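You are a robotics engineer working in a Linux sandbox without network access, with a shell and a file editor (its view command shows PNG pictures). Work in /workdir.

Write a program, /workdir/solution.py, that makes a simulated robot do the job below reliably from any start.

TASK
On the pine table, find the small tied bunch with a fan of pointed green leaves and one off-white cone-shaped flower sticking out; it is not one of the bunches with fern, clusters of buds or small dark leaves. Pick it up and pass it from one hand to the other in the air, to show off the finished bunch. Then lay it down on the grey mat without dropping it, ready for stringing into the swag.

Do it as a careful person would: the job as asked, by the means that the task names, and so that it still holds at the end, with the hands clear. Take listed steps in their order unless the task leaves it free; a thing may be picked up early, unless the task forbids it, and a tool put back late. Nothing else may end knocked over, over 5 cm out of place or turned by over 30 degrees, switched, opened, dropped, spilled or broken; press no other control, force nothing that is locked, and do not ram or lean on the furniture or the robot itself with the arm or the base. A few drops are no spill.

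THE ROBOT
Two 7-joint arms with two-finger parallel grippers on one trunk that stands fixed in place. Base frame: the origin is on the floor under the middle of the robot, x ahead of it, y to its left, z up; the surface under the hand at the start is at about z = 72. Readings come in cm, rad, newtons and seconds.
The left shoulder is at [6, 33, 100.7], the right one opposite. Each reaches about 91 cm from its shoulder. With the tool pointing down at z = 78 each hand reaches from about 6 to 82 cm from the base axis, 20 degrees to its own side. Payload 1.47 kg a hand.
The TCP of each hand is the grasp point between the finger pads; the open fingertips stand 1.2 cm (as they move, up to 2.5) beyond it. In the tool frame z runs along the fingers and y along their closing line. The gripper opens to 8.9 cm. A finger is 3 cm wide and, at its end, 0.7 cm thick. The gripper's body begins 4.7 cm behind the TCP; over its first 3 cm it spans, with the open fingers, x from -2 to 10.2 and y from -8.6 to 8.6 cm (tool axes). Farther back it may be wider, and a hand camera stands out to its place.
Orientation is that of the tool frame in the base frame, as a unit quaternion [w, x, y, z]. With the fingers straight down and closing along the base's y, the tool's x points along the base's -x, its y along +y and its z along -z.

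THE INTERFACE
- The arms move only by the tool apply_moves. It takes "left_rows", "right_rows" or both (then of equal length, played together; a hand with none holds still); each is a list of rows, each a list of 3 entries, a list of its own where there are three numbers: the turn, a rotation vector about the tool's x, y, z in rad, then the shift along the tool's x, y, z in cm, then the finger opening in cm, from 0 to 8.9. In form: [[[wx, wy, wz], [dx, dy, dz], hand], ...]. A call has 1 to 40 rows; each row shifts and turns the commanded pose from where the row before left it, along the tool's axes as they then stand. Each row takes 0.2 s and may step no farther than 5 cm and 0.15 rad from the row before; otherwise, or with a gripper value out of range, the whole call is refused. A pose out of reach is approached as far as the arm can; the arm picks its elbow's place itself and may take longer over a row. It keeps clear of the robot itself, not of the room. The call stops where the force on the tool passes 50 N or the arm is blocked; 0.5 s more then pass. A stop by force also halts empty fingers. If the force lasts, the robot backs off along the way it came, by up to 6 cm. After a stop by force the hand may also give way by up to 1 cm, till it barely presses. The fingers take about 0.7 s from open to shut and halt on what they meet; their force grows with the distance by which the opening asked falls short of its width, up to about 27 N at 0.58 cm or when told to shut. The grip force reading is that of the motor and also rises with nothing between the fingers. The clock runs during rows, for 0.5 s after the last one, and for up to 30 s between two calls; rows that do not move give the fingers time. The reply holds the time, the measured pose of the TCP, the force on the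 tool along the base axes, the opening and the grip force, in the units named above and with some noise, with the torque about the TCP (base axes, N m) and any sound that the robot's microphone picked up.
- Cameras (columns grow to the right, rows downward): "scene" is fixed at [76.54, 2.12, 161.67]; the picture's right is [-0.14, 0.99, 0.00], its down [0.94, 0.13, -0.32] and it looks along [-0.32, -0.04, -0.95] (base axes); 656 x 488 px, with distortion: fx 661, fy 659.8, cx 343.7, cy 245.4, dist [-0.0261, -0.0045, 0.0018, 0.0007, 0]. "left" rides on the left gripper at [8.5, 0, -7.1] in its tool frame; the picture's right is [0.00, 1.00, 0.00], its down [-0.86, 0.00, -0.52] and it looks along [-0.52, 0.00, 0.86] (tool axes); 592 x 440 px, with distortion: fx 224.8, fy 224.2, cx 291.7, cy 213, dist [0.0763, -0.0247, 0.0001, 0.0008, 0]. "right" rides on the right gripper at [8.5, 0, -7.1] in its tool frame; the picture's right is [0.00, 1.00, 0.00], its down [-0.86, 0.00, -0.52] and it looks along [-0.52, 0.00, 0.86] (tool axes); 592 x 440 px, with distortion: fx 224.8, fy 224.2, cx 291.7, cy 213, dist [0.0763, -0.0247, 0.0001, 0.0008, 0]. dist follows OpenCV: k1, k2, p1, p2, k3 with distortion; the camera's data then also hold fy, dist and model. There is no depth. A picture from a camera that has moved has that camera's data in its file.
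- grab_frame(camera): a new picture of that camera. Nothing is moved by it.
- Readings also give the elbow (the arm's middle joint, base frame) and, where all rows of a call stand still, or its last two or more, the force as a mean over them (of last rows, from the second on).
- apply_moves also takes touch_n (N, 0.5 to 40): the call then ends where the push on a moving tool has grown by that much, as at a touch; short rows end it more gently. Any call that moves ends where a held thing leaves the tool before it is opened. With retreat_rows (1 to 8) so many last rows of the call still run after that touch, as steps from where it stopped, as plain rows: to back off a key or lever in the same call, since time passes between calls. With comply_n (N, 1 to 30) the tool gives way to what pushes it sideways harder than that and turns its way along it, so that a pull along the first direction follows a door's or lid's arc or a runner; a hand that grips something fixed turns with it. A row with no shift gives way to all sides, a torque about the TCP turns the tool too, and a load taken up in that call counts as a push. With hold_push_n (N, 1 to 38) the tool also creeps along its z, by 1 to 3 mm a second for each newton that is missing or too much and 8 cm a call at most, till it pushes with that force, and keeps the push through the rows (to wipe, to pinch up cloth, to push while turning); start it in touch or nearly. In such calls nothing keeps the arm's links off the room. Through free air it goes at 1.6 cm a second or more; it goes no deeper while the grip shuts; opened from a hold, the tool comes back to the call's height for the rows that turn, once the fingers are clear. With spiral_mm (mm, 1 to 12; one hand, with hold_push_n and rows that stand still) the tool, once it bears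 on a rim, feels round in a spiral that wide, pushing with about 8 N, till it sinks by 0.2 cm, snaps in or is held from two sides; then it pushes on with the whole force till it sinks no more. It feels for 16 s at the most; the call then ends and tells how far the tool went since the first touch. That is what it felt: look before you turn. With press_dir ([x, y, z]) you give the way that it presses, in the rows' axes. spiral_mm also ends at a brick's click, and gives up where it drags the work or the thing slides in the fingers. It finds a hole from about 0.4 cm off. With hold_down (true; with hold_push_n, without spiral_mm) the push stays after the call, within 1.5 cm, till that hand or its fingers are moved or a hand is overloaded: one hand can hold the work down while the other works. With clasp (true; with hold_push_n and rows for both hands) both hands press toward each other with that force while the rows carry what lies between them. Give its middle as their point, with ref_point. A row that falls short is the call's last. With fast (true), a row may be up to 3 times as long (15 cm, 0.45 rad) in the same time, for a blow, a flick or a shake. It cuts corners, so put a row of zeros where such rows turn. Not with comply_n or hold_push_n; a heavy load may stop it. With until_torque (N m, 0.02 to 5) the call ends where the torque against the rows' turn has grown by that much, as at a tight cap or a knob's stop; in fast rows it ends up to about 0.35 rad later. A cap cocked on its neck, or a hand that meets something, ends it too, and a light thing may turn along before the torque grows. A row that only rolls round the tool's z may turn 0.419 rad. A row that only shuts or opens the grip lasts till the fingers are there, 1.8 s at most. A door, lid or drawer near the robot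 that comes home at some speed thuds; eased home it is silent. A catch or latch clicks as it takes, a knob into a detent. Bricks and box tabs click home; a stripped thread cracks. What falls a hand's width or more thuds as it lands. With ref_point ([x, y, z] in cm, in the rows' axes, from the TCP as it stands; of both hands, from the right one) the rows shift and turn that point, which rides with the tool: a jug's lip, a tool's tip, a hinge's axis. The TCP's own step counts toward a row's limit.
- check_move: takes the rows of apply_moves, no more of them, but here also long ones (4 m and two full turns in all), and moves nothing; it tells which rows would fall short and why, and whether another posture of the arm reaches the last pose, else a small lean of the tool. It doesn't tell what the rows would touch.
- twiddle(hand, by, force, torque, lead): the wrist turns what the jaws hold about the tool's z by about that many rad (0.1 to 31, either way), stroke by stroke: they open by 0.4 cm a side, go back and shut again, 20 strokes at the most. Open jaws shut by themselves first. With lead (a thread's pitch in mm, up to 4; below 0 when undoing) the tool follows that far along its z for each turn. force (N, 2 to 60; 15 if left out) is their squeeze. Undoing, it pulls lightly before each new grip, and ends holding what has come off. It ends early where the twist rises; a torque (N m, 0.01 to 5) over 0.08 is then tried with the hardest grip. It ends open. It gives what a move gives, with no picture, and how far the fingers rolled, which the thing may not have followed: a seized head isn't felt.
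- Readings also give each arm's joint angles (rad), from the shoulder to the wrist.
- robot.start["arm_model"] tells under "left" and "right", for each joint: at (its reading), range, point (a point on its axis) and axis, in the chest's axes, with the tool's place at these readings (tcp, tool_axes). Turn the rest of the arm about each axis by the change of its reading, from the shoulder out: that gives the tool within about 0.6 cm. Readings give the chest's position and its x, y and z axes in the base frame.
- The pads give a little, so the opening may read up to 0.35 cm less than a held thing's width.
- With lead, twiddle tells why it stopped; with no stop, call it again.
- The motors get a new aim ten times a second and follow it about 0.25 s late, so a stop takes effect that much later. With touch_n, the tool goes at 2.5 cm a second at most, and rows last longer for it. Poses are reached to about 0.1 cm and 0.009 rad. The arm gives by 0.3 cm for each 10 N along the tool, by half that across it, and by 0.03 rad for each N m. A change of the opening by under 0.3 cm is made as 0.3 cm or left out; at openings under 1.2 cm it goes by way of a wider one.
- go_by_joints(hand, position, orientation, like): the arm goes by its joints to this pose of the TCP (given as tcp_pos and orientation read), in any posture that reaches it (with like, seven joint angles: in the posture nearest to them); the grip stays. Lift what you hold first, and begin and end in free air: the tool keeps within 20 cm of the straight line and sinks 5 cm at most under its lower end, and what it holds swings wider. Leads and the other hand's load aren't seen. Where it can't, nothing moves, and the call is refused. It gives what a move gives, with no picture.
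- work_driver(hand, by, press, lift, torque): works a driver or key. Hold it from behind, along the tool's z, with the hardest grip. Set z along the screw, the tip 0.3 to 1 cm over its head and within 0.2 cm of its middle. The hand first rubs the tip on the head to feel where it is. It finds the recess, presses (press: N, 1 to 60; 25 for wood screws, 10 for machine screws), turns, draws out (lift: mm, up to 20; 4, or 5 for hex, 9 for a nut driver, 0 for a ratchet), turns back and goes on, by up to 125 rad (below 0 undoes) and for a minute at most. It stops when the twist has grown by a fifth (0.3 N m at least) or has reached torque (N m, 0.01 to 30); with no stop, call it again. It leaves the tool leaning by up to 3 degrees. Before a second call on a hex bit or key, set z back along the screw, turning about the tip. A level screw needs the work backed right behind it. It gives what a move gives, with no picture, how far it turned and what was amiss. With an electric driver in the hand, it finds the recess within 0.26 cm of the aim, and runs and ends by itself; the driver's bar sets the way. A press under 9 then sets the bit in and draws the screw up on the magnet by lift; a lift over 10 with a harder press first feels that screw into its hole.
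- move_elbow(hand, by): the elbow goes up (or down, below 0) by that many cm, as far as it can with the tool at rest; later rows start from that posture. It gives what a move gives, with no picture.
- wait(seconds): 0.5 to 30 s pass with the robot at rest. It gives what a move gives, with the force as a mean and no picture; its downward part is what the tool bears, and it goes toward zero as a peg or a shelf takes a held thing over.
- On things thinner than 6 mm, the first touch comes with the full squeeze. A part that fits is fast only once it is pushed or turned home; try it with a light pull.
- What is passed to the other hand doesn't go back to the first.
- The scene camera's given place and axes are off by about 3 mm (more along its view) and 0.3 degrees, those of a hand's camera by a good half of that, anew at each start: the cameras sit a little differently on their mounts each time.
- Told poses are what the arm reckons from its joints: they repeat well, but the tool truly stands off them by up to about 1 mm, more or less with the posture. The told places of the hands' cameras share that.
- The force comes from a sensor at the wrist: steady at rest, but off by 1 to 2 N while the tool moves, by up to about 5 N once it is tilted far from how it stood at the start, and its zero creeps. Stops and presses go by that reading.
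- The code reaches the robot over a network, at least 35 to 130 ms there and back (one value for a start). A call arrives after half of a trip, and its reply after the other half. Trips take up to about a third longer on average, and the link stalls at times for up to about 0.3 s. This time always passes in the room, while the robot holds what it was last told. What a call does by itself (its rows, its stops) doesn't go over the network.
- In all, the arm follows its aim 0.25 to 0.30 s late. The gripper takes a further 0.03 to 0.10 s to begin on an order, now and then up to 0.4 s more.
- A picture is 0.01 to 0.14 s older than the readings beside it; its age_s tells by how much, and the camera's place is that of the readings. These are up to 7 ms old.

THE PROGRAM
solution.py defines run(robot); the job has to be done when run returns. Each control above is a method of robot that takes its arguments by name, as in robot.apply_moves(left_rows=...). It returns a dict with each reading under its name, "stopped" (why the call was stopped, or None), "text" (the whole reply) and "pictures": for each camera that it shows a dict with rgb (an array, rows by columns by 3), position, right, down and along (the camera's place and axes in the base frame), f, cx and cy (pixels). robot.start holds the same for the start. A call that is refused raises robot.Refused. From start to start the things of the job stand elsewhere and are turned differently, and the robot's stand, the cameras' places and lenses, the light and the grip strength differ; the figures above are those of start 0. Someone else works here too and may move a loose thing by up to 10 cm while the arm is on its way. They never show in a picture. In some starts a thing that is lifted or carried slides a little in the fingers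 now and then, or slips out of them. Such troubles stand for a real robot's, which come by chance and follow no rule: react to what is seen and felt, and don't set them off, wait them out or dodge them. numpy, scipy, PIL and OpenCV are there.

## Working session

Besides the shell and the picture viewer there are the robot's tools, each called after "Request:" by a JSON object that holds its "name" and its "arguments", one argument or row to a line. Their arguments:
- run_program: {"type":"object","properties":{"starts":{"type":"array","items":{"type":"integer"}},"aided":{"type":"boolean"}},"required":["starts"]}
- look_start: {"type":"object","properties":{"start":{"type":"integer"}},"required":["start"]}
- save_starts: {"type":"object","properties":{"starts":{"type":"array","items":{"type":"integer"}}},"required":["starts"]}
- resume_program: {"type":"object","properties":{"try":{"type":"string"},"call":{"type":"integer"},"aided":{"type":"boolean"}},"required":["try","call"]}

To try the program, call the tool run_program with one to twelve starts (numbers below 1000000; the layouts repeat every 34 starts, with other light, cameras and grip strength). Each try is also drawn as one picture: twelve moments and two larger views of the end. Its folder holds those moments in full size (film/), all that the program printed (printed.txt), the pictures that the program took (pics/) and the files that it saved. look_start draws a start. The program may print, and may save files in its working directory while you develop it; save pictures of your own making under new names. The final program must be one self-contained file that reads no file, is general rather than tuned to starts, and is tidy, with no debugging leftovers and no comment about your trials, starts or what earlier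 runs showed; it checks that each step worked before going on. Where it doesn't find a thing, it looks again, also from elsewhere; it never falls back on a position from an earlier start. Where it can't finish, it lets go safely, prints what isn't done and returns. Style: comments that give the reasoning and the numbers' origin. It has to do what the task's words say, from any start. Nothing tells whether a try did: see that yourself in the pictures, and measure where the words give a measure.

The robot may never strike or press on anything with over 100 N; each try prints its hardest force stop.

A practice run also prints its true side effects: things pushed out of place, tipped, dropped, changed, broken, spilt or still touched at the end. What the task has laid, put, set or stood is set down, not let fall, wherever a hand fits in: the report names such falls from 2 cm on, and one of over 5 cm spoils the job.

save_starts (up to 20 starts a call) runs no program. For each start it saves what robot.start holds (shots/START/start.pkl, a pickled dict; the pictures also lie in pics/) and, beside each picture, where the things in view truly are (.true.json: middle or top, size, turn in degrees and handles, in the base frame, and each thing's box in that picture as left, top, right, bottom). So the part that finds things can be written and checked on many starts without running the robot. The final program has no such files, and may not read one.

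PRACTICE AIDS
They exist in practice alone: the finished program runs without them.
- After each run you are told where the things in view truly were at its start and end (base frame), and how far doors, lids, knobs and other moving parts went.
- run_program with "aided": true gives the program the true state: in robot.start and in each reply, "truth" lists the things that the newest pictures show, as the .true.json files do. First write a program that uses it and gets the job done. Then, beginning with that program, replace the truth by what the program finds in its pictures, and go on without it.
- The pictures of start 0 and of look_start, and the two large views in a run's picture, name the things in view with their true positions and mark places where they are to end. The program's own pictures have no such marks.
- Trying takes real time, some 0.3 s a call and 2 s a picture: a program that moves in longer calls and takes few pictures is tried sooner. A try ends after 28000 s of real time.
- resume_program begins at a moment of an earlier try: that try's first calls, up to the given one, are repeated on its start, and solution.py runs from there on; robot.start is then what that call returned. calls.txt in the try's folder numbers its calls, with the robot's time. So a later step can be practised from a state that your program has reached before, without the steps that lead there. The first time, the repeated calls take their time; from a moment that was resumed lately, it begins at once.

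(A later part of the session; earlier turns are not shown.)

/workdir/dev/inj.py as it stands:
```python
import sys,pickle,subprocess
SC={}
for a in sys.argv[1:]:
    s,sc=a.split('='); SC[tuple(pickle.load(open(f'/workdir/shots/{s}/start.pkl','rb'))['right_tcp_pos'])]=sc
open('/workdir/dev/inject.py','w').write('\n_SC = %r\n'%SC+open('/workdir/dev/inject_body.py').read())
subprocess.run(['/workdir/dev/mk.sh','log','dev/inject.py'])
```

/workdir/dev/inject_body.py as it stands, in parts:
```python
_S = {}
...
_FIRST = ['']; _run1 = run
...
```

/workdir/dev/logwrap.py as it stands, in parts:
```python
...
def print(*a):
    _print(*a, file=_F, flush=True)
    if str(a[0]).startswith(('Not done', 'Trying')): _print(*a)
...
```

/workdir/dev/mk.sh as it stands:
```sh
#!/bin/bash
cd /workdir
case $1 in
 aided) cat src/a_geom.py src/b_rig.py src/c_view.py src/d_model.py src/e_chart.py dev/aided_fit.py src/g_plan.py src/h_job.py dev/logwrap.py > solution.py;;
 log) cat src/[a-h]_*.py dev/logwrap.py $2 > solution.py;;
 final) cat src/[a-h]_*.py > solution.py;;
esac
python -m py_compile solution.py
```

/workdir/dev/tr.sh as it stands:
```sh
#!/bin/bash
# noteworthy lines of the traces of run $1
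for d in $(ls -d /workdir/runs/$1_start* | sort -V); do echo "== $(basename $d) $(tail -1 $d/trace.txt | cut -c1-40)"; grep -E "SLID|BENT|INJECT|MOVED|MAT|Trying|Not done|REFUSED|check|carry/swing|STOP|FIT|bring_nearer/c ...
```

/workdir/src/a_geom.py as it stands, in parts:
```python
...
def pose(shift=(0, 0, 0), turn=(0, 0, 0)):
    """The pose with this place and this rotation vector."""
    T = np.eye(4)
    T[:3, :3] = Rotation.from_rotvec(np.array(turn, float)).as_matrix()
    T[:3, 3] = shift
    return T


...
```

Request:
{"name": "run_program", "arguments": {
  "starts": [343,344,348,698,3404,3407,688,356,691,3412],
  "aided": true
}}

```text
start 343: the program ran to its end; ended at 83 s after 55 calls; force stops 0; side effects: none; picture: runs/020_start343/film.png
truly, at the start (base frame, cm): white hop bunch middle [40.0, 6.8, 72.5], turned -128.0 degrees; silicone glue mat middle [54.5, 26.2, 72.6], turned 135.0 degrees; short piece of twine middle [51.2, -0.2, 72.1]; white hop spray of the white hop bunch middle [33.0, 1.0, 73.0], turned to -1.6 degrees (shut 0.0, open 30.0); willow leaf spray of the white hop bunch middle [34.1, 7.0, 73.0], turned to 0.2 degrees (shut 0.0, open 30.0); main spray of the white hop bunch middle [34.5, 7.6, 72.4], turned to 0.9 degrees (shut 0.0, open 30.0); short fern sprig middle [67.2, 3.5, 72.2], turned 135.0 degrees; dark eucalyptus bunch middle [66.8, 32.0, 73.4], turned 135.0 degrees; dark eucalyptus spray of the dark eucalyptus bunch middle [70.1, 35.2, 73.6], turned to -2.0 degrees (shut 0.0, open 30.0); main spray of the dark eucalyptus bunch middle [72.3, 37.6, 72.9], turned to -0.0 degrees (shut 0.0, open 30.0); white bud spray of the bead fern bunch middle [81.5, 28.1, 73.9], turned to -4.5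 degrees (shut 0.0, open 30.0)
truly, at the end (base frame, cm): white hop bunch middle [54.9, 21.9, 73.1], turned 99.0 degrees; silicone glue mat middle [54.5, 26.2, 72.6], turned 135.0 degrees
truly, parts that move: white hop spray of the white hop bunch turns from 0 (shut) to 30 (open) degrees: -1.6 at the start, -2.6 to 2 on the way, -1 at the end; willow leaf spray of the white hop bunch turns from 0 (shut) to 30 (open) degrees: 0.2 at the start, -2.3 to 0.2 on the way, -0.1 at the end; main spray of the white hop bunch turns from 0 (shut) to 30 (open) degrees: 0.9 at the start, -1.3 to 1 on the way, 0.4 at the end; dark eucalyptus spray of the dark eucalyptus bunch turns from 0 (shut) to 30 (open) degrees: -2 at the start, -2 to -2 on the way, -2 at the end; main spray of the dark eucalyptus bunch turns from 0 (shut) to 30 (open) degrees: -0 at the start, -0 to -0 on the way, -0 at the end; white bud spray of the bead fern bunch turns from 0 (shut) to 30 (open) degrees: -4.5 at the start, -4.5 to -4.5 on the way, -4.5 at the end; bead fern spray of the bead fern bunch turns from 0 (shut) to 30 (open) degrees: -3.1 at the start, -3.1 to -3.1 on the way, -3.1 at the end; main spray of the bead fern bunch turns from 0 (shut) to 30 (open) degrees: 1.1 at the start, 1.1 to 1.1 on the way, 1.1 at the end

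start 344: the program ran to its end; ended at 70 s after 52 calls; force stops 0; side effects: none; picture: runs/020_start344/film.png
truly, at the start (base frame, cm): white hop bunch middle [70.6, -24.6, 72.5], turned -93.0 degrees; silicone glue mat middle [58.0, 22.6, 72.6], turned 135.0 degrees; dark eucalyptus bunch middle [70.3, 28.5, 73.4], turned 135.0 degrees; dark eucalyptus spray of the dark eucalyptus bunch middle [73.7, 31.6, 73.6], turned to -2.0 degrees (shut 0.0, open 30.0); short piece of twine middle [54.7, -3.7, 72.1]; main spray of the dark eucalyptus bunch middle [75.8, 34.0, 72.9], turned to -0.0 degrees (shut 0.0, open 30.0); short fern sprig middle [70.7, 0.0, 72.2], turned 135.0 degrees
truly, at the end (base frame, cm): white hop bunch middle [57.5, 26.9, 73.4], turned -75.0 degrees; silicone glue mat middle [58.1, 22.6, 72.6], turned 135.0 degrees; willow leaf spray of the white hop bunch middle [53.8, 22.2, 73.6], turned to -0.1 degrees (shut 0.0, open 30.0); main spray of the white hop bunch middle [53.6, 22.9, 73.0], turned to 0.5 degrees (shut 0.0, open 30.0); white hop spray of the white hop bunch middle [57.8, 17.8, 73.7], turned to -0.8 degrees (shut 0.0, open 30.0); dark eucalyptus bunch middle [70.4, 28.4, 73.4], turned 135.0 degrees; dark eucalyptus spray of the dark eucalyptus bunch middle [73.7, 31.6, 73.6], turned to -2.0 degrees (shut 0.0, open 30.0)
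truly, parts that move: dark eucalyptus spray of the dark eucalyptus bunch turns from 0 (shut) to 30 (open) degrees: -2 at the start, -2 to -2 on the way, -2 at the end; main spray of the dark eucalyptus bunch turns from 0 (shut) to 30 (open) degrees: -0 at the start, -0.1 to -0 on the way, -0 at the end; white hop spray of the white hop bunch turns from 0 (shut) to 30 (open) degrees: -1 at the start, -2.5 to 2 on the way, -0.8 at the end; willow leaf spray of the white hop bunch turns from 0 (shut) to 30 (open) degrees: -0.6 at the start, -2.3 to -0.1 on the way, -0.1 at the end; main spray of the white hop bunch turns from 0 (shut) to 30 (open) degrees: 1.4 at the start, -1.3 to 1.4 on the way, 0.5 at the end; nippers handle turns from 0 (shut) to 10 (open) degrees: -0 at the start, -0 to -0 on the way, -0 at the end; leaf rosette of the leaf rosette bunch turns from 0 (shut) to 30 (open) degrees: -1 at the start, -1 to -1 on the way, -1 at the end; tip of the white heather sprig turns from 0 (shut) to 30 (open) degrees: -0.1 at the start, -0.1 to -0.1 on the way, -0.1 at the end

start 348: the program ran to its end; ended at 134 s after 94 calls; force stops 0; side effects: none; picture: runs/020_start348/film.png
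truly, at the start (base frame, cm): white hop bunch middle [76.3, -9.4, 72.5], turned 50.0 degrees; silicone glue mat middle [54.5, 26.2, 72.6], turned 135.0 degrees; dark eucalyptus bunch middle [66.8, 32.0, 73.4], turned 135.0 degrees; dark eucalyptus spray of the dark eucalyptus bunch middle [70.1, 35.2, 73.6], turned to -2.0 degrees (shut 0.0, open 30.0); short piece of twine middle [51.2, -0.2, 72.1]; main spray of the dark eucalyptus bunch middle [72.3, 37.6, 72.9], turned to -0.0 degrees (shut 0.0, open 30.0); short fern sprig middle [67.2, 3.5, 72.2], turned 135.0 degrees; bead fern bunch middle [78.2, 23.3, 72.6], turned 135.0 degrees; white bud spray of the bead fern bunch middle [81.5, 28.1, 73.9], turned to -4.5 degrees (shut 0.0, open 30.0)
truly, at the end (base frame, cm): white hop bunch middle [54.5, 30.3, 73.4], turned -84.0 degrees; silicone glue mat middle [54.6, 26.1, 72.6], turned 135.0 degrees; willow leaf spray of the white hop bunch middle [50.1, 26.2, 73.6], turned to 0.0 degrees (shut 0.0, open 30.0); main spray of the white hop bunch middle [50.0, 26.9, 73.0], turned to 0.4 degrees (shut 0.0, open 30.0); white hop spray of the white hop bunch middle [53.4, 21.3, 73.7], turned to -1.0 degrees (shut 0.0, open 30.0); dark eucalyptus bunch middle [66.9, 31.9, 73.4], turned 135.0 degrees; dark eucalyptus spray of the dark eucalyptus bunch middle [70.2, 35.1, 73.6], turned to -2.0 degrees (shut 0.0, open 30.0); main spray of the dark eucalyptus bunch middle [72.3, 37.6, 72.9], turned to -0.0 degrees (shut 0.0, open 30.0)
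truly, parts that move: dark eucalyptus spray of the dark eucalyptus bunch turns from 0 (shut) to 30 (open) degrees: -2 at the start, -2 to -2 on the way, -2 at the end; main spray of the dark eucalyptus bunch turns from 0 (shut) to 30 (open) degrees: -0 at the start, -0.1 to -0 on the way, -0 at the end; white bud spray of the bead fern bunch turns from 0 (shut) to 30 (open) degrees: -4.5 at the start, -4.5 to -4.5 on the way, -4.5 at the end; willow leaf spray of the white hop bunch turns from 0 (shut) to 30 (open) degrees: 0.1 at the start, -2.3 to 0.1 on the way, 0 at the end; main spray of the white hop bunch turns from 0 (shut) to 30 (open) degrees: 0.4 at the start, -1.3 to 0.9 on the way, 0.4 at the end; white hop spray of the white hop bunch turns from 0 (shut) to 30 (open) degrees: -1.1 at the start, -2.6 to 2 on the way, -1 at the end; nippers handle turns from 0 (shut) to 10 (open) degrees: -0 at the start, -0 to -0 on the way, -0 at the end; white bud spray of the snowberry bunch turns from 0 (shut) to 30 (open) degrees: 0.5 at the start, 0.5 to 0.5 on the way, 0.5 at the end

start 698: the program ran to its end; ended at 81 s after 53 calls; force stops 0; side effects: none; picture: runs/020_start698/film.png
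truly, at the start (base frame, cm): white hop bunch middle [87.1, -24.7, 72.5], turned 133.0 degrees; silicone glue mat middle [65.1, 15.6, 72.6], turned 135.0 degrees; dark eucalyptus bunch middle [77.4, 21.4, 73.4], turned 135.0 degrees; dark eucalyptus spray of the dark eucalyptus bunch middle [80.7, 24.5, 73.6], turned to -2.0 degrees (shut 0.0, open 30.0); short piece of twine middle [61.8, -10.8, 72.1]; main spray of the dark eucalyptus bunch middle [82.9, 27.0, 72.9], turned to -0.0 degrees (shut 0.0, open 30.0); short fern sprig middle [77.8, -7.1, 72.2], turned 135.0 degrees; bead fern bunch middle [88.8, 12.7, 72.6], turned 135.0 degrees; white bud spray of the bead fern bunch middle [92.1, 17.5, 73.9], turned to -4.5 degrees (shut 0.0, open 30.0); bead fern spray of the bead fern bunch middle [94.5, 15.9, 73.1], turned to -3.1 degrees (shut 0.0, open 30.0); main spray of the bead fern bunch middle [96.6, 17.0, 72.6], turned to 1.1 degrees (shut 0.0, open 30.0); twine offcut middle [88.7, -10.2, 72.1]; white hop spray of the white hop bunch middle [82.4, -16.9, 73.2], turned to -1.1 degrees (shut 0.0, open 30.0)
truly, at the end (base frame, cm): white hop bunch middle [64.9, 19.9, 73.4], turned -81.0 degrees; silicone glue mat middle [65.2, 15.5, 72.6], turned 135.0 degrees; short piece of twine middle [61.8, -10.8, 72.1]; main spray of the white hop bunch middle [60.6, 16.3, 73.0], turned to 0.3 degrees (shut 0.0, open 30.0); willow leaf spray of the white hop bunch middle [60.7, 15.6, 73.6], turned to 0.0 degrees (shut 0.0, open 30.0)
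truly, parts that move: dark eucalyptus spray of the dark eucalyptus bunch turns from 0 (shut) to 30 (open) degrees: -2 at the start, -2 to -2 on the way, -2 at the end; main spray of the dark eucalyptus bunch turns from 0 (shut) to 30 (open) degrees: -0 at the start, -0 to -0 on the way, -0 at the end; white bud spray of the bead fern bunch turns from 0 (shut) to 30 (open) degrees: -4.5 at the start, -4.5 to -4.5 on the way, -4.5 at the end; bead fern spray of the bead fern bunch turns from 0 (shut) to 30 (open) degrees: -3.1 at the start, -3.1 to -3.1 on the way, -3.1 at the end; main spray of the bead fern bunch turns from 0 (shut) to 30 (open) degrees: 1.1 at the start, 1.1 to 1.1 on the way, 1.1 at the end; white hop spray of the white hop bunch turns from 0 (shut) to 30 (open) degrees: -1.1 at the start, -2.5 to 2 on the way, -1.1 at the end; willow leaf spray of the white hop bunch turns from 0 (shut) to 30 (open) degrees: 0.1 at the start, -2.3 to 0.2 on the way, 0 at the end; main spray of the white hop bunch turns from 0 (shut) to 30 (open) degrees: 0.4 at the start, -1.3 to 0.4 on the way, 0.3 at the end

start 3404: the program ran to its end; ended at 73 s after 52 calls; force stops 0; side effects: none; picture: runs/020_start3404/film.png
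truly, at the start (base frame, cm): white hop bunch middle [70.6, -24.6, 72.5], turned -93.0 degrees; silicone glue mat middle [58.0, 22.6, 72.6], turned 135.0 degrees; short piece of twine middle [54.7, -3.7, 72.1]; dark eucalyptus bunch middle [70.3, 28.5, 73.4], turned 135.0 degrees; short fern sprig middle [70.7, 0.0, 72.2], turned 135.0 degrees; dark eucalyptus spray of the dark eucalyptus bunch middle [73.7, 31.6, 73.6], turned to -2.0 degrees (shut 0.0, open 30.0)
truly, at the end (base frame, cm): white hop bunch middle [58.4, 27.1, 73.4], turned -83.0 degrees; silicone glue mat middle [58.1, 22.6, 72.6], turned 135.0 degrees; willow leaf spray of the white hop bunch middle [54.0, 23.0, 73.6], turned to -0.0 degrees (shut 0.0, open 30.0); main spray of the white hop bunch middle [53.9, 23.7, 73.0], turned to 0.4 degrees (shut 0.0, open 30.0); white hop spray of the white hop bunch middle [57.4, 18.1, 73.7], turned to -1.0 degrees (shut 0.0, open 30.0); dark eucalyptus bunch middle [70.4, 28.4, 73.4], turned 135.0 degrees; dark eucalyptus spray of the dark eucalyptus bunch middle [73.7, 31.6, 73.6], turned to -2.0 degrees (shut 0.0, open 30.0)
truly, parts that move: dark eucalyptus spray of the dark eucalyptus bunch turns from 0 (shut) to 30 (open) degrees: -2 at the start, -2 to -2 on the way, -2 at the end; white hop spray of the white hop bunch turns from 0 (shut) to 30 (open) degrees: -1 at the start, -2.5 to 2 on the way, -1 at the end; willow leaf spray of the white hop bunch turns from 0 (shut) to 30 (open) degrees: -0.6 at the start, -2.3 to -0 on the way, -0 at the end; main spray of the white hop bunch turns from 0 (shut) to 30 (open) degrees: 1.4 at the start, -1.3 to 1.4 on the way, 0.4 at the end; nippers handle turns from 0 (shut) to 10 (open) degrees: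 -0 at the start, -0 to -0 on the way, -0 at the end; leaf rosette of the leaf rosette bunch turns from 0 (shut) to 30 (open) degrees: -1 at the start, -1 to -1 on the way, -1 at the end; white bud spray of the bead fern bunch turns from 0 (shut) to 30 (open) degrees: -4.5 at the start, -4.5 to -4.5 on the way, -4.5 at the end; bead fern spray of the bead fern bunch turns from 0 (shut) to 30 (open) degrees: -3.1 at the start, -3.1 to -3.1 on the way, -3.1 at the end

start 3407: the program ran to its end; ended at 105 s after 73 calls; force stops 0; side effects: none; picture: runs/020_start3407/film.png
truly, at the start (base frame, cm): white hop bunch middle [24.5, -48.9, 72.5], turned 115.0 degrees; silicone glue mat middle [52.0, -20.0, 72.6], turned 90.0 degrees; green florist wire middle [23.7, -98.0, 72.1]; wire nippers middle [38.8, -75.0, 72.5], turned 63.0 degrees; dark eucalyptus bunch middle [64.9, -24.6, 73.4], turned 90.0 degrees; dark eucalyptus spray of the dark eucalyptus bunch middle [69.4, -24.7, 73.6], turned to -2.0 degrees (shut 0.0, open 30.0); twine tie middle [29.0, -98.4, 72.1]; nippers handle middle [40.9, -77.0, 72.6], turned to -0.0 degrees (shut 0.0, open 10.0); main spray of the dark eucalyptus bunch middle [72.7, -24.5, 72.9], turned to -0.0 degrees (shut 0.0, open 30.0); willow leaf spray of the white hop bunch middle [27.3, -43.7, 73.0], turned to 0.0 degrees (shut 0.0, open 30.0); main spray of the white hop bunch middle [27.7, -44.3, 72.4], turned to 0.7 degrees (shut 0.0, open 30.0); white hop spray of the white hop bunch middle [22.4, -40.1, 73.1], turned to -1.3 degrees (shut 0.0, open 30.0); white heather sprig middle [37.5, -96.3, 72.3], turned 90.0 degrees; short piece of twine middle [31.1, -36.3, 72.1]
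truly, at the end (base frame, cm): white hop bunch middle [50.6, -15.7, 73.2], turned -40.0 degrees; silicone glue mat middle [52.0, -20.0, 72.6], turned 90.0 degrees; wire nippers middle [38.8, -75.0, 72.5], turned 63.0 degrees; nippers handle middle [40.9, -77.0, 72.6], turned to -0.0 degrees (shut 0.0, open 10.0); twine offcut middle [50.5, -54.9, 72.1]; short fern sprig middle [45.0, -45.0, 72.2], turned 90.0 degrees; short piece of twine middle [31.1, -36.4, 72.1]; leaf rosette of the leaf rosette bunch middle [52.9, -82.8, 74.9], turned to -1.0 degrees (shut 0.0, open 30.0); snowberry bunch middle [59.7, -67.9, 73.0], turned 90.0 degrees; white bud spray of the snowberry bunch middle [62.1, -70.8, 73.9], turned to 0.5 degrees (shut 0.0, open 30.0); second white bud spray of the snowberry bunch middle [63.6, -68.6, 74.3], turned to -3.8 degrees (shut 0.0, open 30.0); leaf rosette bunch middle [50.2, -81.1, 73.1], turned 90.0 degrees
truly, parts that move: dark eucalyptus spray of the dark eucalyptus bunch turns from 0 (shut) to 30 (open) degrees: -2 at the start, -2 to -2 on the way, -2 at the end; nippers handle turns from 0 (shut) to 10 (open) degrees: -0 at the start, -0 to -0 on the way, -0 at the end; main spray of the dark eucalyptus bunch turns from 0 (shut) to 30 (open) degrees: -0 at the start, -0 to -0 on the way, -0 at the end; willow leaf spray of the white hop bunch turns from 0 (shut) to 30 (open) degrees: 0 at the start, -2.4 to 0.2 on the way, -0.2 at the end; main spray of the white hop bunch turns from 0 (shut) to 30 (open) degrees: 0.7 at the start, -1.3 to 0.7 on the way, 0.4 at the end; white hop spray of the white hop bunch turns from 0 (shut) to 30 (open) degrees: -1.3 at the start, -2.6 to 2.2 on the way, -0.9 at the end; white bud spray of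 the bead fern bunch turns from 0 (shut) to 30 (open) degrees: -4.5 at the start, -4.5 to -4.5 on the way, -4.5 at the end; bead fern spray of the bead fern bunch turns from 0 (shut) to 30 (open) degrees: -3.1 at the start, -3.1 to -3.1 on the way, -3.1 at the end

start 688: the program ran to its end; ended at 107 s after 74 calls; force stops 0; side effects: none; picture: runs/020_start688/film.png
truly, at the start (base frame, cm): white hop bunch middle [76.3, -9.4, 72.5], turned 50.0 degrees; silicone glue mat middle [54.5, 26.2, 72.6], turned 135.0 degrees; short piece of twine middle [51.2, -0.2, 72.1]; dark eucalyptus bunch middle [66.8, 32.0, 73.4], turned 135.0 degrees; dark eucalyptus spray of the dark eucalyptus bunch middle [70.1, 35.2, 73.6], turned to -2.0 degrees (shut 0.0, open 30.0); main spray of the dark eucalyptus bunch middle [72.3, 37.6, 72.9], turned to -0.0 degrees (shut 0.0, open 30.0); short fern sprig middle [67.2, 3.5, 72.2], turned 135.0 degrees; main spray of the white hop bunch middle [81.8, -10.3, 72.4], turned to 0.4 degrees (shut 0.0, open 30.0); willow leaf spray of the white hop bunch middle [82.2, -9.7, 73.0], turned to 0.1 degrees (shut 0.0, open 30.0); wire nippers middle [84.0, -22.1, 72.5], turned 108.0 degrees; bead fern bunch middle [78.2, 23.3, 72.6], turned 135.0 degrees; white bud spray of the bead fern bunch middle [81.5, 28.1, 73.9], turned to -4.5 degrees (shut 0.0, open 30.0); twine offcut middle [78.1, 0.4, 72.1]; nippers handle middle [86.9, -22.0, 72.6], turned to -0.0 degrees (shut 0.0, open 10.0); white hop spray of the white hop bunch middle [83.5, -3.8, 73.2], turned to -1.1 degrees (shut 0.0, open 30.0); bead fern spray of the bead fern bunch middle [83.9, 26.5, 73.1], turned to -3.1 degrees (shut 0.0, open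 30.0)
truly, at the end (base frame, cm): white hop bunch middle [54.6, 30.1, 73.4], turned -83.0 degrees; silicone glue mat middle [54.6, 26.1, 72.6], turned 135.0 degrees; willow leaf spray of the white hop bunch middle [50.3, 26.0, 73.6], turned to -0.1 degrees (shut 0.0, open 30.0); main spray of the white hop bunch middle [50.2, 26.8, 73.0], turned to 0.4 degrees (shut 0.0, open 30.0); white hop spray of the white hop bunch middle [53.7, 21.1, 73.7], turned to -1.0 degrees (shut 0.0, open 30.0); dark eucalyptus bunch middle [66.9, 31.9, 73.4], turned 136.0 degrees; dark eucalyptus spray of the dark eucalyptus bunch middle [70.2, 35.1, 73.6], turned to -2.0 degrees (shut 0.0, open 30.0); main spray of the dark eucalyptus bunch middle [72.3, 37.6, 72.9], turned to -0.0 degrees (shut 0.0, open 30.0)
truly, parts that move: dark eucalyptus spray of the dark eucalyptus bunch turns from 0 (shut) to 30 (open) degrees: -2 at the start, -2 to -2 on the way, -2 at the end; main spray of the dark eucalyptus bunch turns from 0 (shut) to 30 (open) degrees: -0 at the start, -0.1 to -0 on the way, -0 at the end; main spray of the white hop bunch turns from 0 (shut) to 30 (open) degrees: 0.4 at the start, -1.3 to 0.5 on the way, 0.4 at the end; willow leaf spray of the white hop bunch turns from 0 (shut) to 30 (open) degrees: 0.1 at the start, -2.3 to 0.2 on the way, -0.1 at the end; white bud spray of the bead fern bunch turns from 0 (shut) to 30 (open) degrees: -4.5 at the start, -4.5 to -4.5 on the way, -4.5 at the end; nippers handle turns from 0 (shut) to 10 (open) degrees: -0 at the start, -0 to -0 on the way, -0 at the end; white hop spray of the white hop bunch turns from 0 (shut) to 30 (open) degrees: -1.1 at the start, -2.6 to 2.9 on the way, -1 at the end; bead fern spray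 of the bead fern bunch turns from 0 (shut) to 30 (open) degrees: -3.1 at the start, -3.1 to -3.1 on the way, -3.1 at the end

start 356: the program ran to its end; ended at 74 s after 51 calls; force stops 0; side effects: none; picture: runs/020_start356/film.png
truly, at the start (base frame, cm): white hop bunch middle [36.4, -17.8, 72.5], turned -85.0 degrees; silicone glue mat middle [52.0, 15.0, 72.6], turned 90.0 degrees; second white bud spray of the snowberry bunch middle [63.6, -33.6, 74.3], turned to -3.8 degrees (shut 0.0, open 30.0); snowberry bunch middle [59.8, -32.9, 73.0], turned 90.0 degrees; white bud spray of the snowberry bunch middle [62.1, -35.8, 73.9], turned to 0.5 degrees (shut 0.0, open 30.0); twine offcut middle [50.5, -19.9, 72.1]; main spray of the snowberry bunch middle [64.7, -38.1, 72.8], turned to 0.4 degrees (shut 0.0, open 30.0); dark eucalyptus spray of the dark eucalyptus bunch middle [69.4, 10.3, 73.6], turned to -2.0 degrees (shut 0.0, open 30.0); dark eucalyptus bunch middle [64.9, 10.4, 73.4], turned 90.0 degrees; main spray of the dark eucalyptus bunch middle [72.7, 10.5, 72.9], turned to -0.0 degrees (shut 0.0, open 30.0); short fern sprig middle [45.0, -10.0, 72.2], turned 90.0 degrees; white heather spray of the leaf rosette bunch middle [59.1, -46.9, 73.3], turned to -0.0 degrees (shut 0.0, open 30.0); leaf rosette of the leaf rosette bunch middle [52.9, -47.8, 74.9], turned to -1.0 degrees (shut 0.0, open 30.0); white hop spray of the white hop bunch middle [35.3, -26.8, 73.2], turned to -1.1 degrees (shut 0.0, open 30.0); bead fern bunch middle [66.8, -3.7, 72.6], turned 90.0 degrees; leaf rosette bunch middle [50.2, -46.0, 73.1], turned 90.0 degrees
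truly, at the end (base frame, cm): white hop bunch middle [55.0, 18.1, 73.4], turned -129.0 degrees; silicone glue mat middle [52.1, 14.9, 72.6], turned 90.0 degrees; leaf rosette of the leaf rosette bunch middle [52.9, -47.8, 74.9], turned to -1.0 degrees (shut 0.0, open 30.0); nippers handle middle [40.9, -42.0, 72.6], turned to -0.0 degrees (shut 0.0, open 10.0); wire nippers middle [38.8, -40.0, 72.5], turned 63.0 degrees; leaf rosette bunch middle [50.2, -46.0, 73.1], turned 90.0 degrees; white heather spray of the leaf rosette bunch middle [59.1, -46.9, 73.3], turned to -0.0 degrees (shut 0.0, open 30.0); main spray of the leaf rosette bunch middle [59.9, -50.0, 72.7], turned to 0.0 degrees (shut 0.0, open 30.0); white bud spray of the snowberry bunch middle [62.1, -35.8, 73.9], turned to 0.5 degrees (shut 0.0, open 30.0); second white bud spray of the snowberry bunch middle [63.6, -33.6, 74.3], turned to -3.8 degrees (shut 0.0, open 30.0); snowberry bunch middle [59.8, -32.9, 73.0], turned 90.0 degrees; main spray of the snowberry bunch middle [64.7, -38.1, 72.8], turned to 0.4 degrees (shut 0.0, open 30.0); willow leaf spray of the white hop bunch middle [49.0, 18.3, 73.6], turned to 0.1 degrees (shut 0.0, open 30.0); main spray of the white hop bunch middle [49.5, 18.9, 73.0], turned to 0.4 degrees (shut 0.0, open 30.0); twine offcut middle [50.5, -19.9, 72.1]; tip of the white hop sprig middle [41.5, -68.5, 73.0], turned to 0.0 degrees (shut 0.0, open 30.0)
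truly, parts that move: second white bud spray of the snowberry bunch turns from 0 (shut) to 30 (open) degrees: -3.8 at the start, -3.8 to -3.8 on the way, -3.8 at the end; white bud spray of the snowberry bunch turns from 0 (shut) to 30 (open) degrees: 0.5 at the start, 0.5 to 0.5 on the way, 0.5 at the end; main spray of the snowberry bunch turns from 0 (shut) to 30 (open) degrees: 0.4 at the start, 0.4 to 0.4 on the way, 0.4 at the end; dark eucalyptus spray of the dark eucalyptus bunch turns from 0 (shut) to 30 (open) degrees: -2 at the start, -2 to -2 on the way, -2 at the end; main spray of the dark eucalyptus bunch turns from 0 (shut) to 30 (open) degrees: -0 at the start, -0.1 to -0 on the way, -0 at the end; white heather spray of the leaf rosette bunch turns from 0 (shut) to 30 (open) degrees: -0 at the start, -0 to -0 on the way, -0 at the end; leaf rosette of the leaf rosette bunch turns from 0 (shut) to 30 (open) degrees: -1 at the start, -1 to -1 on the way, -1 at the end; white hop spray of the white hop bunch turns from 0 (shut) to 30 (open) degrees: -1.1 at the start, -2.5 to 2 on the way, -1.1 at the end

start 691: the program ran to its end; ended at 70 s after 51 calls; force stops 0; side effects: none; picture: runs/020_start691/film.png
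truly, at the start (base frame, cm): white hop bunch middle [29.7, -47.1, 72.5], turned -28.0 degrees; silicone glue mat middle [52.0, -20.0, 72.6], turned 90.0 degrees; white hop spray of the white hop bunch middle [36.6, -53.0, 73.2], turned to -1.1 degrees (shut 0.0, open 30.0); willow leaf spray of the white hop bunch middle [30.6, -53.0, 73.0], turned to 0.1 degrees (shut 0.0, open 30.0); main spray of the white hop bunch middle [29.9, -52.7, 72.4], turned to 0.4 degrees (shut 0.0, open 30.0); short fern sprig middle [45.0, -45.0, 72.2], turned 90.0 degrees; short piece of twine middle [31.1, -36.3, 72.1]; twine offcut middle [50.5, -54.9, 72.1]; wire nippers middle [38.8, -75.0, 72.5], turned 63.0 degrees; nippers handle middle [40.9, -77.0, 72.6], turned to -0.0 degrees (shut 0.0, open 10.0); dark eucalyptus bunch middle [64.9, -24.6, 73.4], turned 90.0 degrees; dark eucalyptus spray of the dark eucalyptus bunch middle [69.4, -24.7, 73.6], turned to -2.0 degrees (shut 0.0, open 30.0); snowberry bunch middle [59.7, -67.9, 73.0], turned 90.0 degrees; second white bud spray of the snowberry bunch middle [63.6, -68.6, 74.3], turned to -3.8 degrees (shut 0.0, open 30.0); main spray of the dark eucalyptus bunch middle [72.7, -24.5, 72.9], turned to -0.0 degrees (shut 0.0, open 30.0); white bud spray of the snowberry bunch middle [62.1, -70.8, 73.9], turned to 0.5 degrees (shut 0.0, open 30.0)
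truly, at the end (base frame, cm): white hop bunch middle [50.9, -15.5, 73.2], turned -39.0 degrees; silicone glue mat middle [52.1, -20.0, 72.6], turned 90.0 degrees; wire nippers middle [38.8, -75.0, 72.5], turned 63.0 degrees; nippers handle middle [40.9, -77.0, 72.6], turned to -0.0 degrees (shut 0.0, open 10.0); twine offcut middle [50.5, -54.9, 72.1]; short fern sprig middle [45.0, -45.0, 72.2], turned 90.0 degrees; short piece of twine middle [31.1, -36.3, 72.1]; leaf rosette of the leaf rosette bunch middle [52.9, -82.8, 74.9], turned to -1.0 degrees (shut 0.0, open 30.0); snowberry bunch middle [59.7, -67.9, 73.0], turned 90.0 degrees; white bud spray of the snowberry bunch middle [62.1, -70.8, 73.9], turned to 0.5 degrees (shut 0.0, open 30.0); second white bud spray of the snowberry bunch middle [63.6, -68.6, 74.3], turned to -3.8 degrees (shut 0.0, open 30.0); leaf rosette bunch middle [50.2, -81.1, 73.1], turned 90.0 degrees
truly, parts that move: white hop spray of the white hop bunch turns from 0 (shut) to 30 (open) degrees: -1.1 at the start, -2.6 to 2 on the way, -1.1 at the end; willow leaf spray of the white hop bunch turns from 0 (shut) to 30 (open) degrees: 0.1 at the start, -2.3 to 0.3 on the way, -0 at the end; main spray of the white hop bunch turns from 0 (shut) to 30 (open) degrees: 0.4 at the start, -1.3 to 0.4 on the way, 0.3 at the end; nippers handle turns from 0 (shut) to 10 (open) degrees: -0 at the start, -0 to -0 on the way, -0 at the end; dark eucalyptus spray of the dark eucalyptus bunch turns from 0 (shut) to 30 (open) degrees: -2 at the start, -2 to -2 on the way, -2 at the end; second white bud spray of the snowberry bunch turns from 0 (shut) to 30 (open) degrees: -3.8 at the start, -3.8 to -3.8 on the way, -3.8 at the end; main spray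 of the dark eucalyptus bunch turns from 0 (shut) to 30 (open) degrees: -0 at the start, -0 to -0 on the way, -0 at the end; white bud spray of the snowberry bunch turns from 0 (shut) to 30 (open) degrees: 0.5 at the start, 0.5 to 0.5 on the way, 0.5 at the end

start 3412: the program ran to its end; ended at 75 s after 52 calls; force stops 0; side effects: none; picture: runs/020_start3412/film.png
truly, at the start (base frame, cm): white hop bunch middle [40.4, 6.1, 72.5], turned 3.0 degrees; silicone glue mat middle [54.5, 26.2, 72.6], turned 135.0 degrees; short piece of twine middle [51.2, -0.2, 72.1]; white hop spray of the white hop bunch middle [49.3, 4.7, 73.2], turned to -0.7 degrees (shut 0.0, open 30.0); willow leaf spray of the white hop bunch middle [44.2, 1.6, 73.0], turned to -0.4 degrees (shut 0.0, open 30.0); main spray of the white hop bunch middle [43.5, 1.5, 72.5], turned to 0.5 degrees (shut 0.0, open 30.0); short fern sprig middle [67.2, 3.5, 72.2], turned 135.0 degrees; twine offcut middle [78.1, 0.4, 72.1]; wire nippers middle [84.0, -22.1, 72.5], turned 108.0 degrees; dark eucalyptus bunch middle [66.8, 32.0, 73.4], turned 135.0 degrees; dark eucalyptus spray of the dark eucalyptus bunch middle [70.1, 35.2, 73.6], turned to -2.0 degrees (shut 0.0, open 30.0); nippers handle middle [86.9, -22.0, 72.6], turned to -0.0 degrees (shut 0.0, open 10.0); bead fern bunch middle [78.2, 23.3, 72.6], turned 135.0 degrees; main spray of the dark eucalyptus bunch middle [72.3, 37.6, 72.9], turned to -0.0 degrees (shut 0.0, open 30.0); snowberry bunch middle [93.8, -2.3, 73.0], turned 135.0 degrees
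truly, at the end (base frame, cm): white hop bunch middle [54.5, 30.1, 73.4], turned -84.0 degrees; silicone glue mat middle [54.6, 26.0, 72.6], turned 134.0 degrees; willow leaf spray of the white hop bunch middle [50.1, 26.0, 73.6], turned to -0.0 degrees (shut 0.0, open 30.0); main spray of the white hop bunch middle [50.0, 26.7, 73.0], turned to 0.4 degrees (shut 0.0, open 30.0); white hop spray of the white hop bunch middle [53.4, 21.0, 73.7], turned to -1.0 degrees (shut 0.0, open 30.0); dark eucalyptus bunch middle [66.9, 31.8, 73.4], turned 136.0 degrees; dark eucalyptus spray of the dark eucalyptus bunch middle [70.2, 35.0, 73.6], turned to -2.0 degrees (shut 0.0, open 30.0); main spray of the dark eucalyptus bunch middle [72.2, 37.5, 72.9], turned to -0.0 degrees (shut 0.0, open 30.0)
truly, parts that move: white hop spray of the white hop bunch turns from 0 (shut) to 30 (open) degrees: -0.7 at the start, -2.6 to 2 on the way, -1 at the end; willow leaf spray of the white hop bunch turns from 0 (shut) to 30 (open) degrees: -0.4 at the start, -2.3 to -0 on the way, -0 at the end; main spray of the white hop bunch turns from 0 (shut) to 30 (open) degrees: 0.5 at the start, -1.3 to 0.5 on the way, 0.4 at the end; dark eucalyptus spray of the dark eucalyptus bunch turns from 0 (shut) to 30 (open) degrees: -2 at the start, -2 to -2 on the way, -2 at the end; nippers handle turns from 0 (shut) to 10 (open) degrees: -0 at the start, -0 to -0 on the way, -0 at the end; main spray of the dark eucalyptus bunch turns from 0 (shut) to 30 (open) degrees: -0 at the start, -0.1 to -0 on the way, -0 at the end; white bud spray of the bead fern bunch turns from 0 (shut) to 30 (open) degrees: -4.5 at the start, -4.5 to -4.5 on the way, -4.5 at the end; bead fern spray of the bead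 fern bunch turns from 0 (shut) to 30 (open) degrees: -3.1 at the start, -3.1 to -3.1 on the way, -3.1 at the end
```

```bash
cd /workdir && dev/tr.sh 017
```

```text
ls: cannot access '/workdir/runs/017_start*': No such file or directory
```

```bash
cd /workdir && dev/tr.sh 020; sed -n 1,45p runs/020_start348/trace.txt | cut -c1-170
```

```text
== 020_start343 Done: the bunch was passed from hand to 
     find_bunch n=3 q=[0.71, 0.61] tie [-1.93 -3.26 -0.02] cone [-2.52  3.29  0.14] rot [-0. -1. 29.] FIT off
     fit_held n=3 q=[0.8] tie [-0.32  0.54  0.02] cone [-0.48 -0.24  0.19] rot [ 4. -2. -3.] FIT off
== 020_start344 Done: the bunch was passed from hand to 
 25  43.5 l pass_over/take_tie/close_on/grip   [57.54 15.51 84.39] op 2.25/2.65 SLID d[-0.05  0.04 -0.01] rpy[ 0. -1. -2.]
     fit_held n=3 q=[0.55, 0.66] tie [0.06 0.25 0.03] cone [-0.21 -1.06 -0.14] rot [ 5. -0. -6.] FIT off
     fit_held n=3 q=[0.7] tie [ 0.3   0.38 -0.01] cone [-0.15 -1.51 -0.25] rot [ 6. -0. -8.] FIT off
== 020_start348 Done: the bunch was passed from hand to 
  6  13.8 r pull_nearer/move                   [80.96 -9.02 76.61] op 8.88/1.45 F[ 0.5 -0.1  0.9] STOP the force on the tool changed by as much as was as
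  7  17.3 r pull_nearer/move                   [71.99 -8.95 76.24] op 8.88/1.45 MOVED d[-5.13  5.87  0.  ] rpy[-1. -0.  5.] F[0.8 0.  5.4]
 24  44.9 r bring_nearer/carry                 [65.17 -4.66 79.84] op 8.88/2.69
     fit_held n=3 q=[0.75] tie [ 0.06  0.58 -0.32] cone [0.03 1.13 0.69] rot [-1. -4.  2.] FIT off
== 020_start356 Done: the bunch was passed from hand to 
 24  44.0 l pass_over/take_tie/close_on/grip   [45.89  7.2  84.32] op 2.18/2.59 SLID d[ 0.05  0.08 -0.04] rpy[ 0. -1. -2.]
     fit_held n=3 q=[0.72] tie [-0.02  0.43 -0.11] cone [-0.03  1.09  0.84] rot [ 1. -4.  3.] FIT off
== 020_start688 Done: the bunch was passed from hand to 
 12  25.5 r bring_nearer/carry                 [67.16 -7.57 80.13] op 8.89/2.73
== 020_start691 Done: the bunch was passed from hand to 
 24  42.6 l pass_over/take_tie/close_on/grip   [ 46.01 -12.45  84.52] op 2.20/2.60 SLID d[-0.02  0.06 -0.15] rpy[ 0. -1. -2.]
== 020_start698 Done: the bunch was passed from hand to 
 26  53.9 l pass_over/take_tie/close_on/grip   [57.82 11.55 84.39] op 2.24/2.69 SLID d[ 0.12  0.03 -0.02] rpy[ 0. -1. -2.]
== 020_start3404 Done: the bunch was passed from hand to 
 25  44.6 l pass_over/take_tie/close_on/grip   [61.38 15.2  84.43] op 2.20/2.64 SLID d[ 0.02 -0.06 -0.05] rpy[ 0. -1. -2.]
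== 020_start3407 Done: the bunch was passed from hand to 
 12  25.8 r bring_nearer/carry                 [ 37.19 -36.79  80.26] op 8.88/2.03
== 020_start3412 Done: the bunch was passed from hand to 
     find_bunch n=3 q=[0.76, 0.62] 
  1   3.3 r pull_nearer/grip                   [ 47.99 -63.04  99.71] op 8.88/8.88 F[-0.1 -0.2 -0.2]
  2   6.9 r pull_nearer/travel/swing           [ 76.56 -10.29  87.76] op 8.88/8.88 F[ 0.3 -0.1  0.1]
     fit_lying n=1 q=[0.87] tie [ 0.01 -0.21  0.03] cone [ 0.01 -0.18  0.03] rot [ 0. -0.  0.]
  4   8.7 r pull_nearer/grip                   [ 76.54 -10.27  87.78] op 8.88/1.45 F[ 0.2 -0.3 -0.1]
  5  10.6 r pull_nearer/move                   [80.9  -8.95 79.28] op 8.88/1.45 F[ 0.1 -0.2  0. ]
  6  13.8 r pull_nearer/move                   [80.96 -9.02 76.61] op 8.88/1.45 F[ 0.5 -0.1  0.9] STOP the force on the tool changed by as much as was as
  7  17.3 r pull_nearer/move                   [71.99 -8.95 76.24] op 8.88/1.45 MOVED d[-5.13  5.87  0.  ] rpy[-1. -0.  5.] F[0.8 0.  5.4]
  8  19.3 r pull_nearer/withdraw/rise/move     [71.88 -8.98 78.86] op 8.88/1.45 F[ 0.3  0.3 -0.4]
  9  21.0 r pull_nearer/withdraw/rise/move     [71.84 -9.07 87.88] op 8.88/8.88 F[ 0.2  0.2 -0.4]
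     find_bunch n=3 q=[0.85, 0.61] tie [ 0.08 -0.23  0.02] cone [ 0.06 -0.38 -0.  ] rot [-0.  0. -1.]
 13  28.0 l pick_up/stand_aside/travel/swing   [ 42.67  42.8  103.69] op 8.88/8.88
 14  29.2 r pick_up/grip                       [71.85 -9.08 87.89] op 8.88/8.88
 15  31.0 r pick_up/travel/swing               [77.35 -1.4  87.23] op 8.88/8.88
     fit_lying n=1 q=[0.87] tie [ 0.3  -0.19  0.06] cone [ 0.27 -0.35  0.01] rot [-0.  0. -1.]
 17  32.8 r pick_up/move                       [77.39 -1.21 80.18] op 8.88/8.88
     fit_lying n=1 q=[0.88] tie [ 0.47 -0.12  0.03] cone [ 0.43 -0.37 -0.01] rot [-0.  0. -1.]
 19  34.6 r pick_up/take_flower/move           [77.53 -1.02 78.69] op 8.88/5.00
 20  37.5 r pick_up/take_flower/move           [77.51 -1.1  75.21] op 8.88/5.00
 21  38.9 r pick_up/take_flower/close_on/grip  [77.47 -1.12 75.26] op 8.88/2.69
 22  40.8 r pick_up/take_flower/rise/move      [77.49 -1.11 79.21] op 8.88/2.69
 24  44.9 r bring_nearer/carry                 [65.17 -4.66 79.84] op 8.88/2.69
 25  46.0 r bring_nearer/set_down/rise/move    [65.18 -4.72 77.87] op 8.88/2.69
 26  49.1 r bring_nearer/set_down/move         [65.19 -4.67 75.97] op 8.88/2.69 STOP the force on the tool changed by as much as was as
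 27  49.9 r bring_nearer/set_down/rise/move    [65.19 -4.66 76.28] op 8.88/2.69
 28  52.2 r bring_nearer/set_down/move         [65.23 -4.75 75.26] op 8.88/2.65 SLID d[0.01 0.04 0.6 ] rpy[-1.  1. -0.] STOP the force on the tool changed by as much as w
 29  53.2 r bring_nearer/set_down/rise/move    [65.2  -4.73 75.51] op 8.88/2.65
 30  54.8 r bring_nearer/set_down/move         [65.21 -4.71 75.25] op 8.88/2.65 STOP the force on the tool changed by as much as was as
 31  55.6 r bring_nearer/set_down/rise/move    [65.21 -4.74 75.44] op 8.88/2.65
 32  56.9 r bring_nearer/set_down/grip         [65.21 -4.73 75.44] op 8.88/3.89
 33  58.9 r bring_nearer/set_down/withdraw/rise/move [65.16 -4.7  78.53] op 8.88/3.89
 34  60.6 r bring_nearer/set_down/withdraw/rise/move [65.17 -4.65 87.5 ] op 8.88/8.88
     find_bunch n=3 q=[0.83, 0.6] tie [ 0.17 -0.1   0.01] cone [ 0.15 -0.1   0.19] rot [-0. -1. -0.]
 38  63.7 r pick_up/grip                       [65.17 -4.68 87.47] op 8.88/8.88
 39  65.2 r pick_up/travel/swing               [65.22 -4.27 86.98] op 8.88/8.88
     fit_lying n=1 q=[0.89] tie [ 0.3  -0.09  0.03] cone [ 0.27 -0.19  0.21] rot [-0. -1. -0.]
 41  67.0 r pick_up/move                       [65.25 -3.91 80.07] op 8.88/8.88
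     fit_lying n=1 q=[0.89] tie [ 0.4  -0.05  0.01] cone [ 0.36 -0.19  0.24] rot [-0. -1. -1.]
 43  68.8 r pick_up/take_flower/move           [65.27 -3.96 78.41] op 8.88/5.00
 44  71.6 r pick_up/take_flower/move           [65.17 -3.96 75.06] op 8.88/5.00
 45  72.9 r pick_up/take_flower/close_on/grip  [65.16 -3.97 75.05] op 8.88/2.60
 46  74.7 r pick_up/take_flower/rise/move      [65.23 -3.9  79.11] op 8.88/2.60
 47  75.9 l pass_over/stand_aside/travel/swing [ 38.92  52.   103.7 ] op 8.88/2.60
 49  84.8 r pass_over/carry                    [61.45  0.65 86.66] op 8.88/2.60
 50  85.7 r pass_over/carry                    [62.21  1.25 86.65] op 8.88/2.60
```

```bash
cd /workdir && sed -n 1,24p runs/020_start3407/trace.txt | cut -c1-170; grep -h "take_flower/close_on\|take/close_on" runs/0{1,2}*/trace.txt | awk '{print $(NF)}' | grep -E "^[0-9.]+/[0-9.]+$" | tr '/' '\n' | awk '$1<4' | sort -n | tr '\n' ' '; ls runs/020_start3407/pics | head -8
```

```text
     find_bunch n=3 q=[0.85, 0.6] tie [-0.04  0.2  -0.01] cone [-0.04  0.32  0.14] rot [ 0. -1.  1.]
  1   6.3 l pick_up/stand_aside/travel/swing   [ 42.71  42.81 103.65] op 8.88/8.88
  2   7.3 r pick_up/grip                       [  6.86 -73.03  95.41] op 8.88/8.88
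  3  12.7 r pick_up/travel/swing               [ 21.49 -36.96  87.58] op 8.88/8.88
     fit_lying n=1 q=[0.89] tie [0.1  0.23 0.04] cone [0.07 0.06 0.16] rot [ 0. -1. -1.]
  5  14.3 r pick_up/move                       [ 21.65 -36.79  80.65] op 8.88/8.88
     fit_lying n=1 q=[0.88] tie [0.28 0.29 0.02] cone [ 0.2  -0.1   0.14] rot [ 0. -1. -2.]
  7  16.1 r pick_up/take_flower/move           [ 21.77 -36.58  79.06] op 8.88/4.99
  8  18.8 r pick_up/take_flower/move           [ 21.85 -36.62  75.58] op 8.88/4.99
  9  20.2 r pick_up/take_flower/close_on/grip  [ 21.65 -36.56  75.64] op 8.88/2.48
 10  22.0 r pick_up/take_flower/rise/move      [ 21.88 -36.63  79.54] op 8.88/2.08
 12  25.8 r bring_nearer/carry                 [ 37.19 -36.79  80.26] op 8.88/2.03
 13  26.8 r bring_nearer/set_down/rise/move    [ 37.24 -36.78  78.18] op 8.88/2.03
 14  29.7 r bring_nearer/set_down/move         [ 37.2  -36.7   76.45] op 8.88/2.03 STOP the force on the tool changed by as much as was as
 15  30.5 r bring_nearer/set_down/rise/move    [ 37.13 -36.8   76.64] op 8.88/2.03
 16  32.1 r bring_nearer/set_down/move         [ 37.19 -36.79  76.22] op 8.88/2.03 STOP the force on the tool changed by as much as was as
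 17  32.9 r bring_nearer/set_down/rise/move    [ 37.14 -36.73  76.49] op 8.88/2.03
 18  34.1 r bring_nearer/set_down/grip         [ 37.15 -36.73  76.49] op 8.88/3.23
 19  36.1 r bring_nearer/set_down/withdraw/rise/move [ 37.16 -36.77  79.49] op 8.88/3.23
 20  37.7 r bring_nearer/set_down/withdraw/rise/move [ 37.12 -36.82  88.43] op 8.88/8.88
     find_bunch n=3 q=[0.85, 0.62] tie [0.15 0.28 0.02] cone [ 0.1  -0.03  0.01] rot [ 0.  0. -1.]
 24  40.5 r pick_up/grip                       [ 37.11 -36.79  88.52] op 8.88/8.88
 25  42.4 r pick_up/travel/swing               [ 37.2  -35.99  87.02] op 8.88/8.88
     fit_lying n=1 q=[0.89] tie [0.2  0.17 0.02] cone [ 0.16 -0.07  0.02] rot [ 0.  0. -1.]
2.35 2.48 2.52 2.59 2.59 2.59 2.59 2.59 2.59 2.59 2.59 2.59 2.59 2.59 2.59 2.59 2.59 2.59 2.60 2.60 2.60 2.60 2.60 2.60 2.60 2.60 2.60 2.60 2.60 2.60 2.60 2.60 2.60 2.60 2.60 2.60 2.61 2.62 2.62 2.64 2.64 2.64 2.64 2.64 2.64 2.65 2.65 2.65 2.65 2.65 2.65 2.67 2.68 2.68 2.68 2.68 2.69 2.69 2.69 2.69 2.69 2.69 2.72 2.72 2.73 2.73 2.73 2.73 2.73 2.73 2.73 2.73 2.73 000_left.json
000_left.png
000_right.json
000_right.png
000_scene.json
000_scene.png
006_right.json
006_right.png
```

View /workdir/runs/020_start3407/film.png

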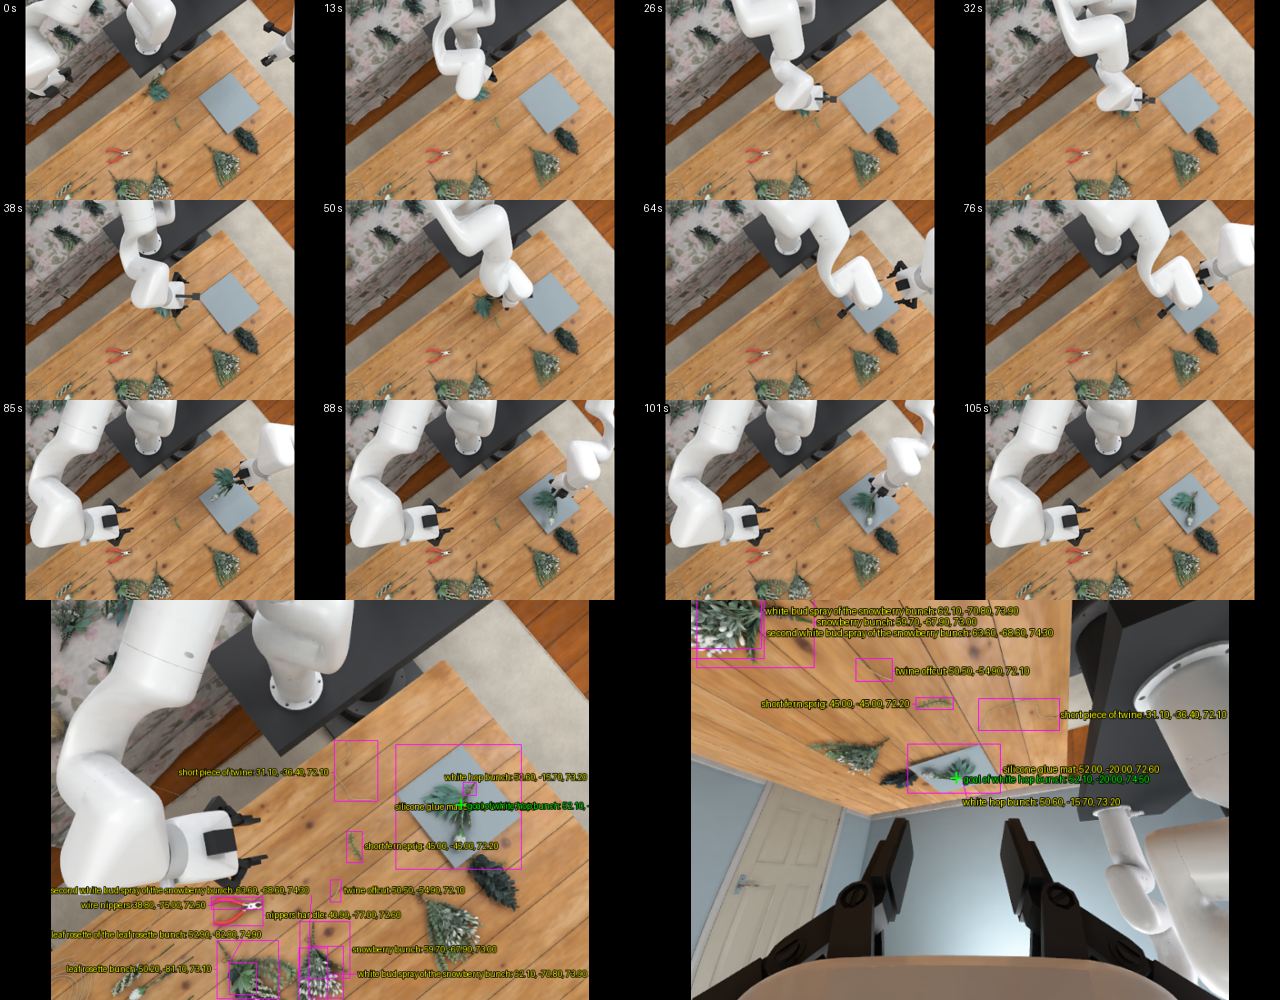

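```bash
cd /workdir && cat >> dev/inject_body.py <<'E'
_fb1, _fm0, _cb0, _cm0 = find_bunch, find_mat, choose_berth, choose_meeting
def find_bunch(*a):
    _S['nb'] = _S.get('nb', 0) + 1
    if _FIRST[0] == 'blind' and _S['nb'] <= 5: print('INJECT blind'); return None
    return _fb1(*a)
def find_mat(views):
    M, s = _fm0(views); _S['nm'] = _S.get('nm', 0) + 1
    if _FIRST[0] == 'mat' and _S['nm'] <= 2: print('INJECT mat'); M = pose((6, -7, 0)) @ M @ pose(turn=(0, 0, 0.4))
    return M, s
def choose_berth(*a):
    if _FIRST[0] == 'noberth': print('INJECT noberth'); return None
    return _cb0(*a)
def choose_meeting(*a):
    if _FIRST[0] == 'nomeet' and not _S.get('nomeet'): _S['nomeet'] = 1; print('INJECT nomeet'); return None
    return _cm0(*a)
E
python dev/inj.py 11=blind 2=mat 13=noberth 9=nomeet 1=drop_after 16=drop_pass
```

```text
(no output)
```

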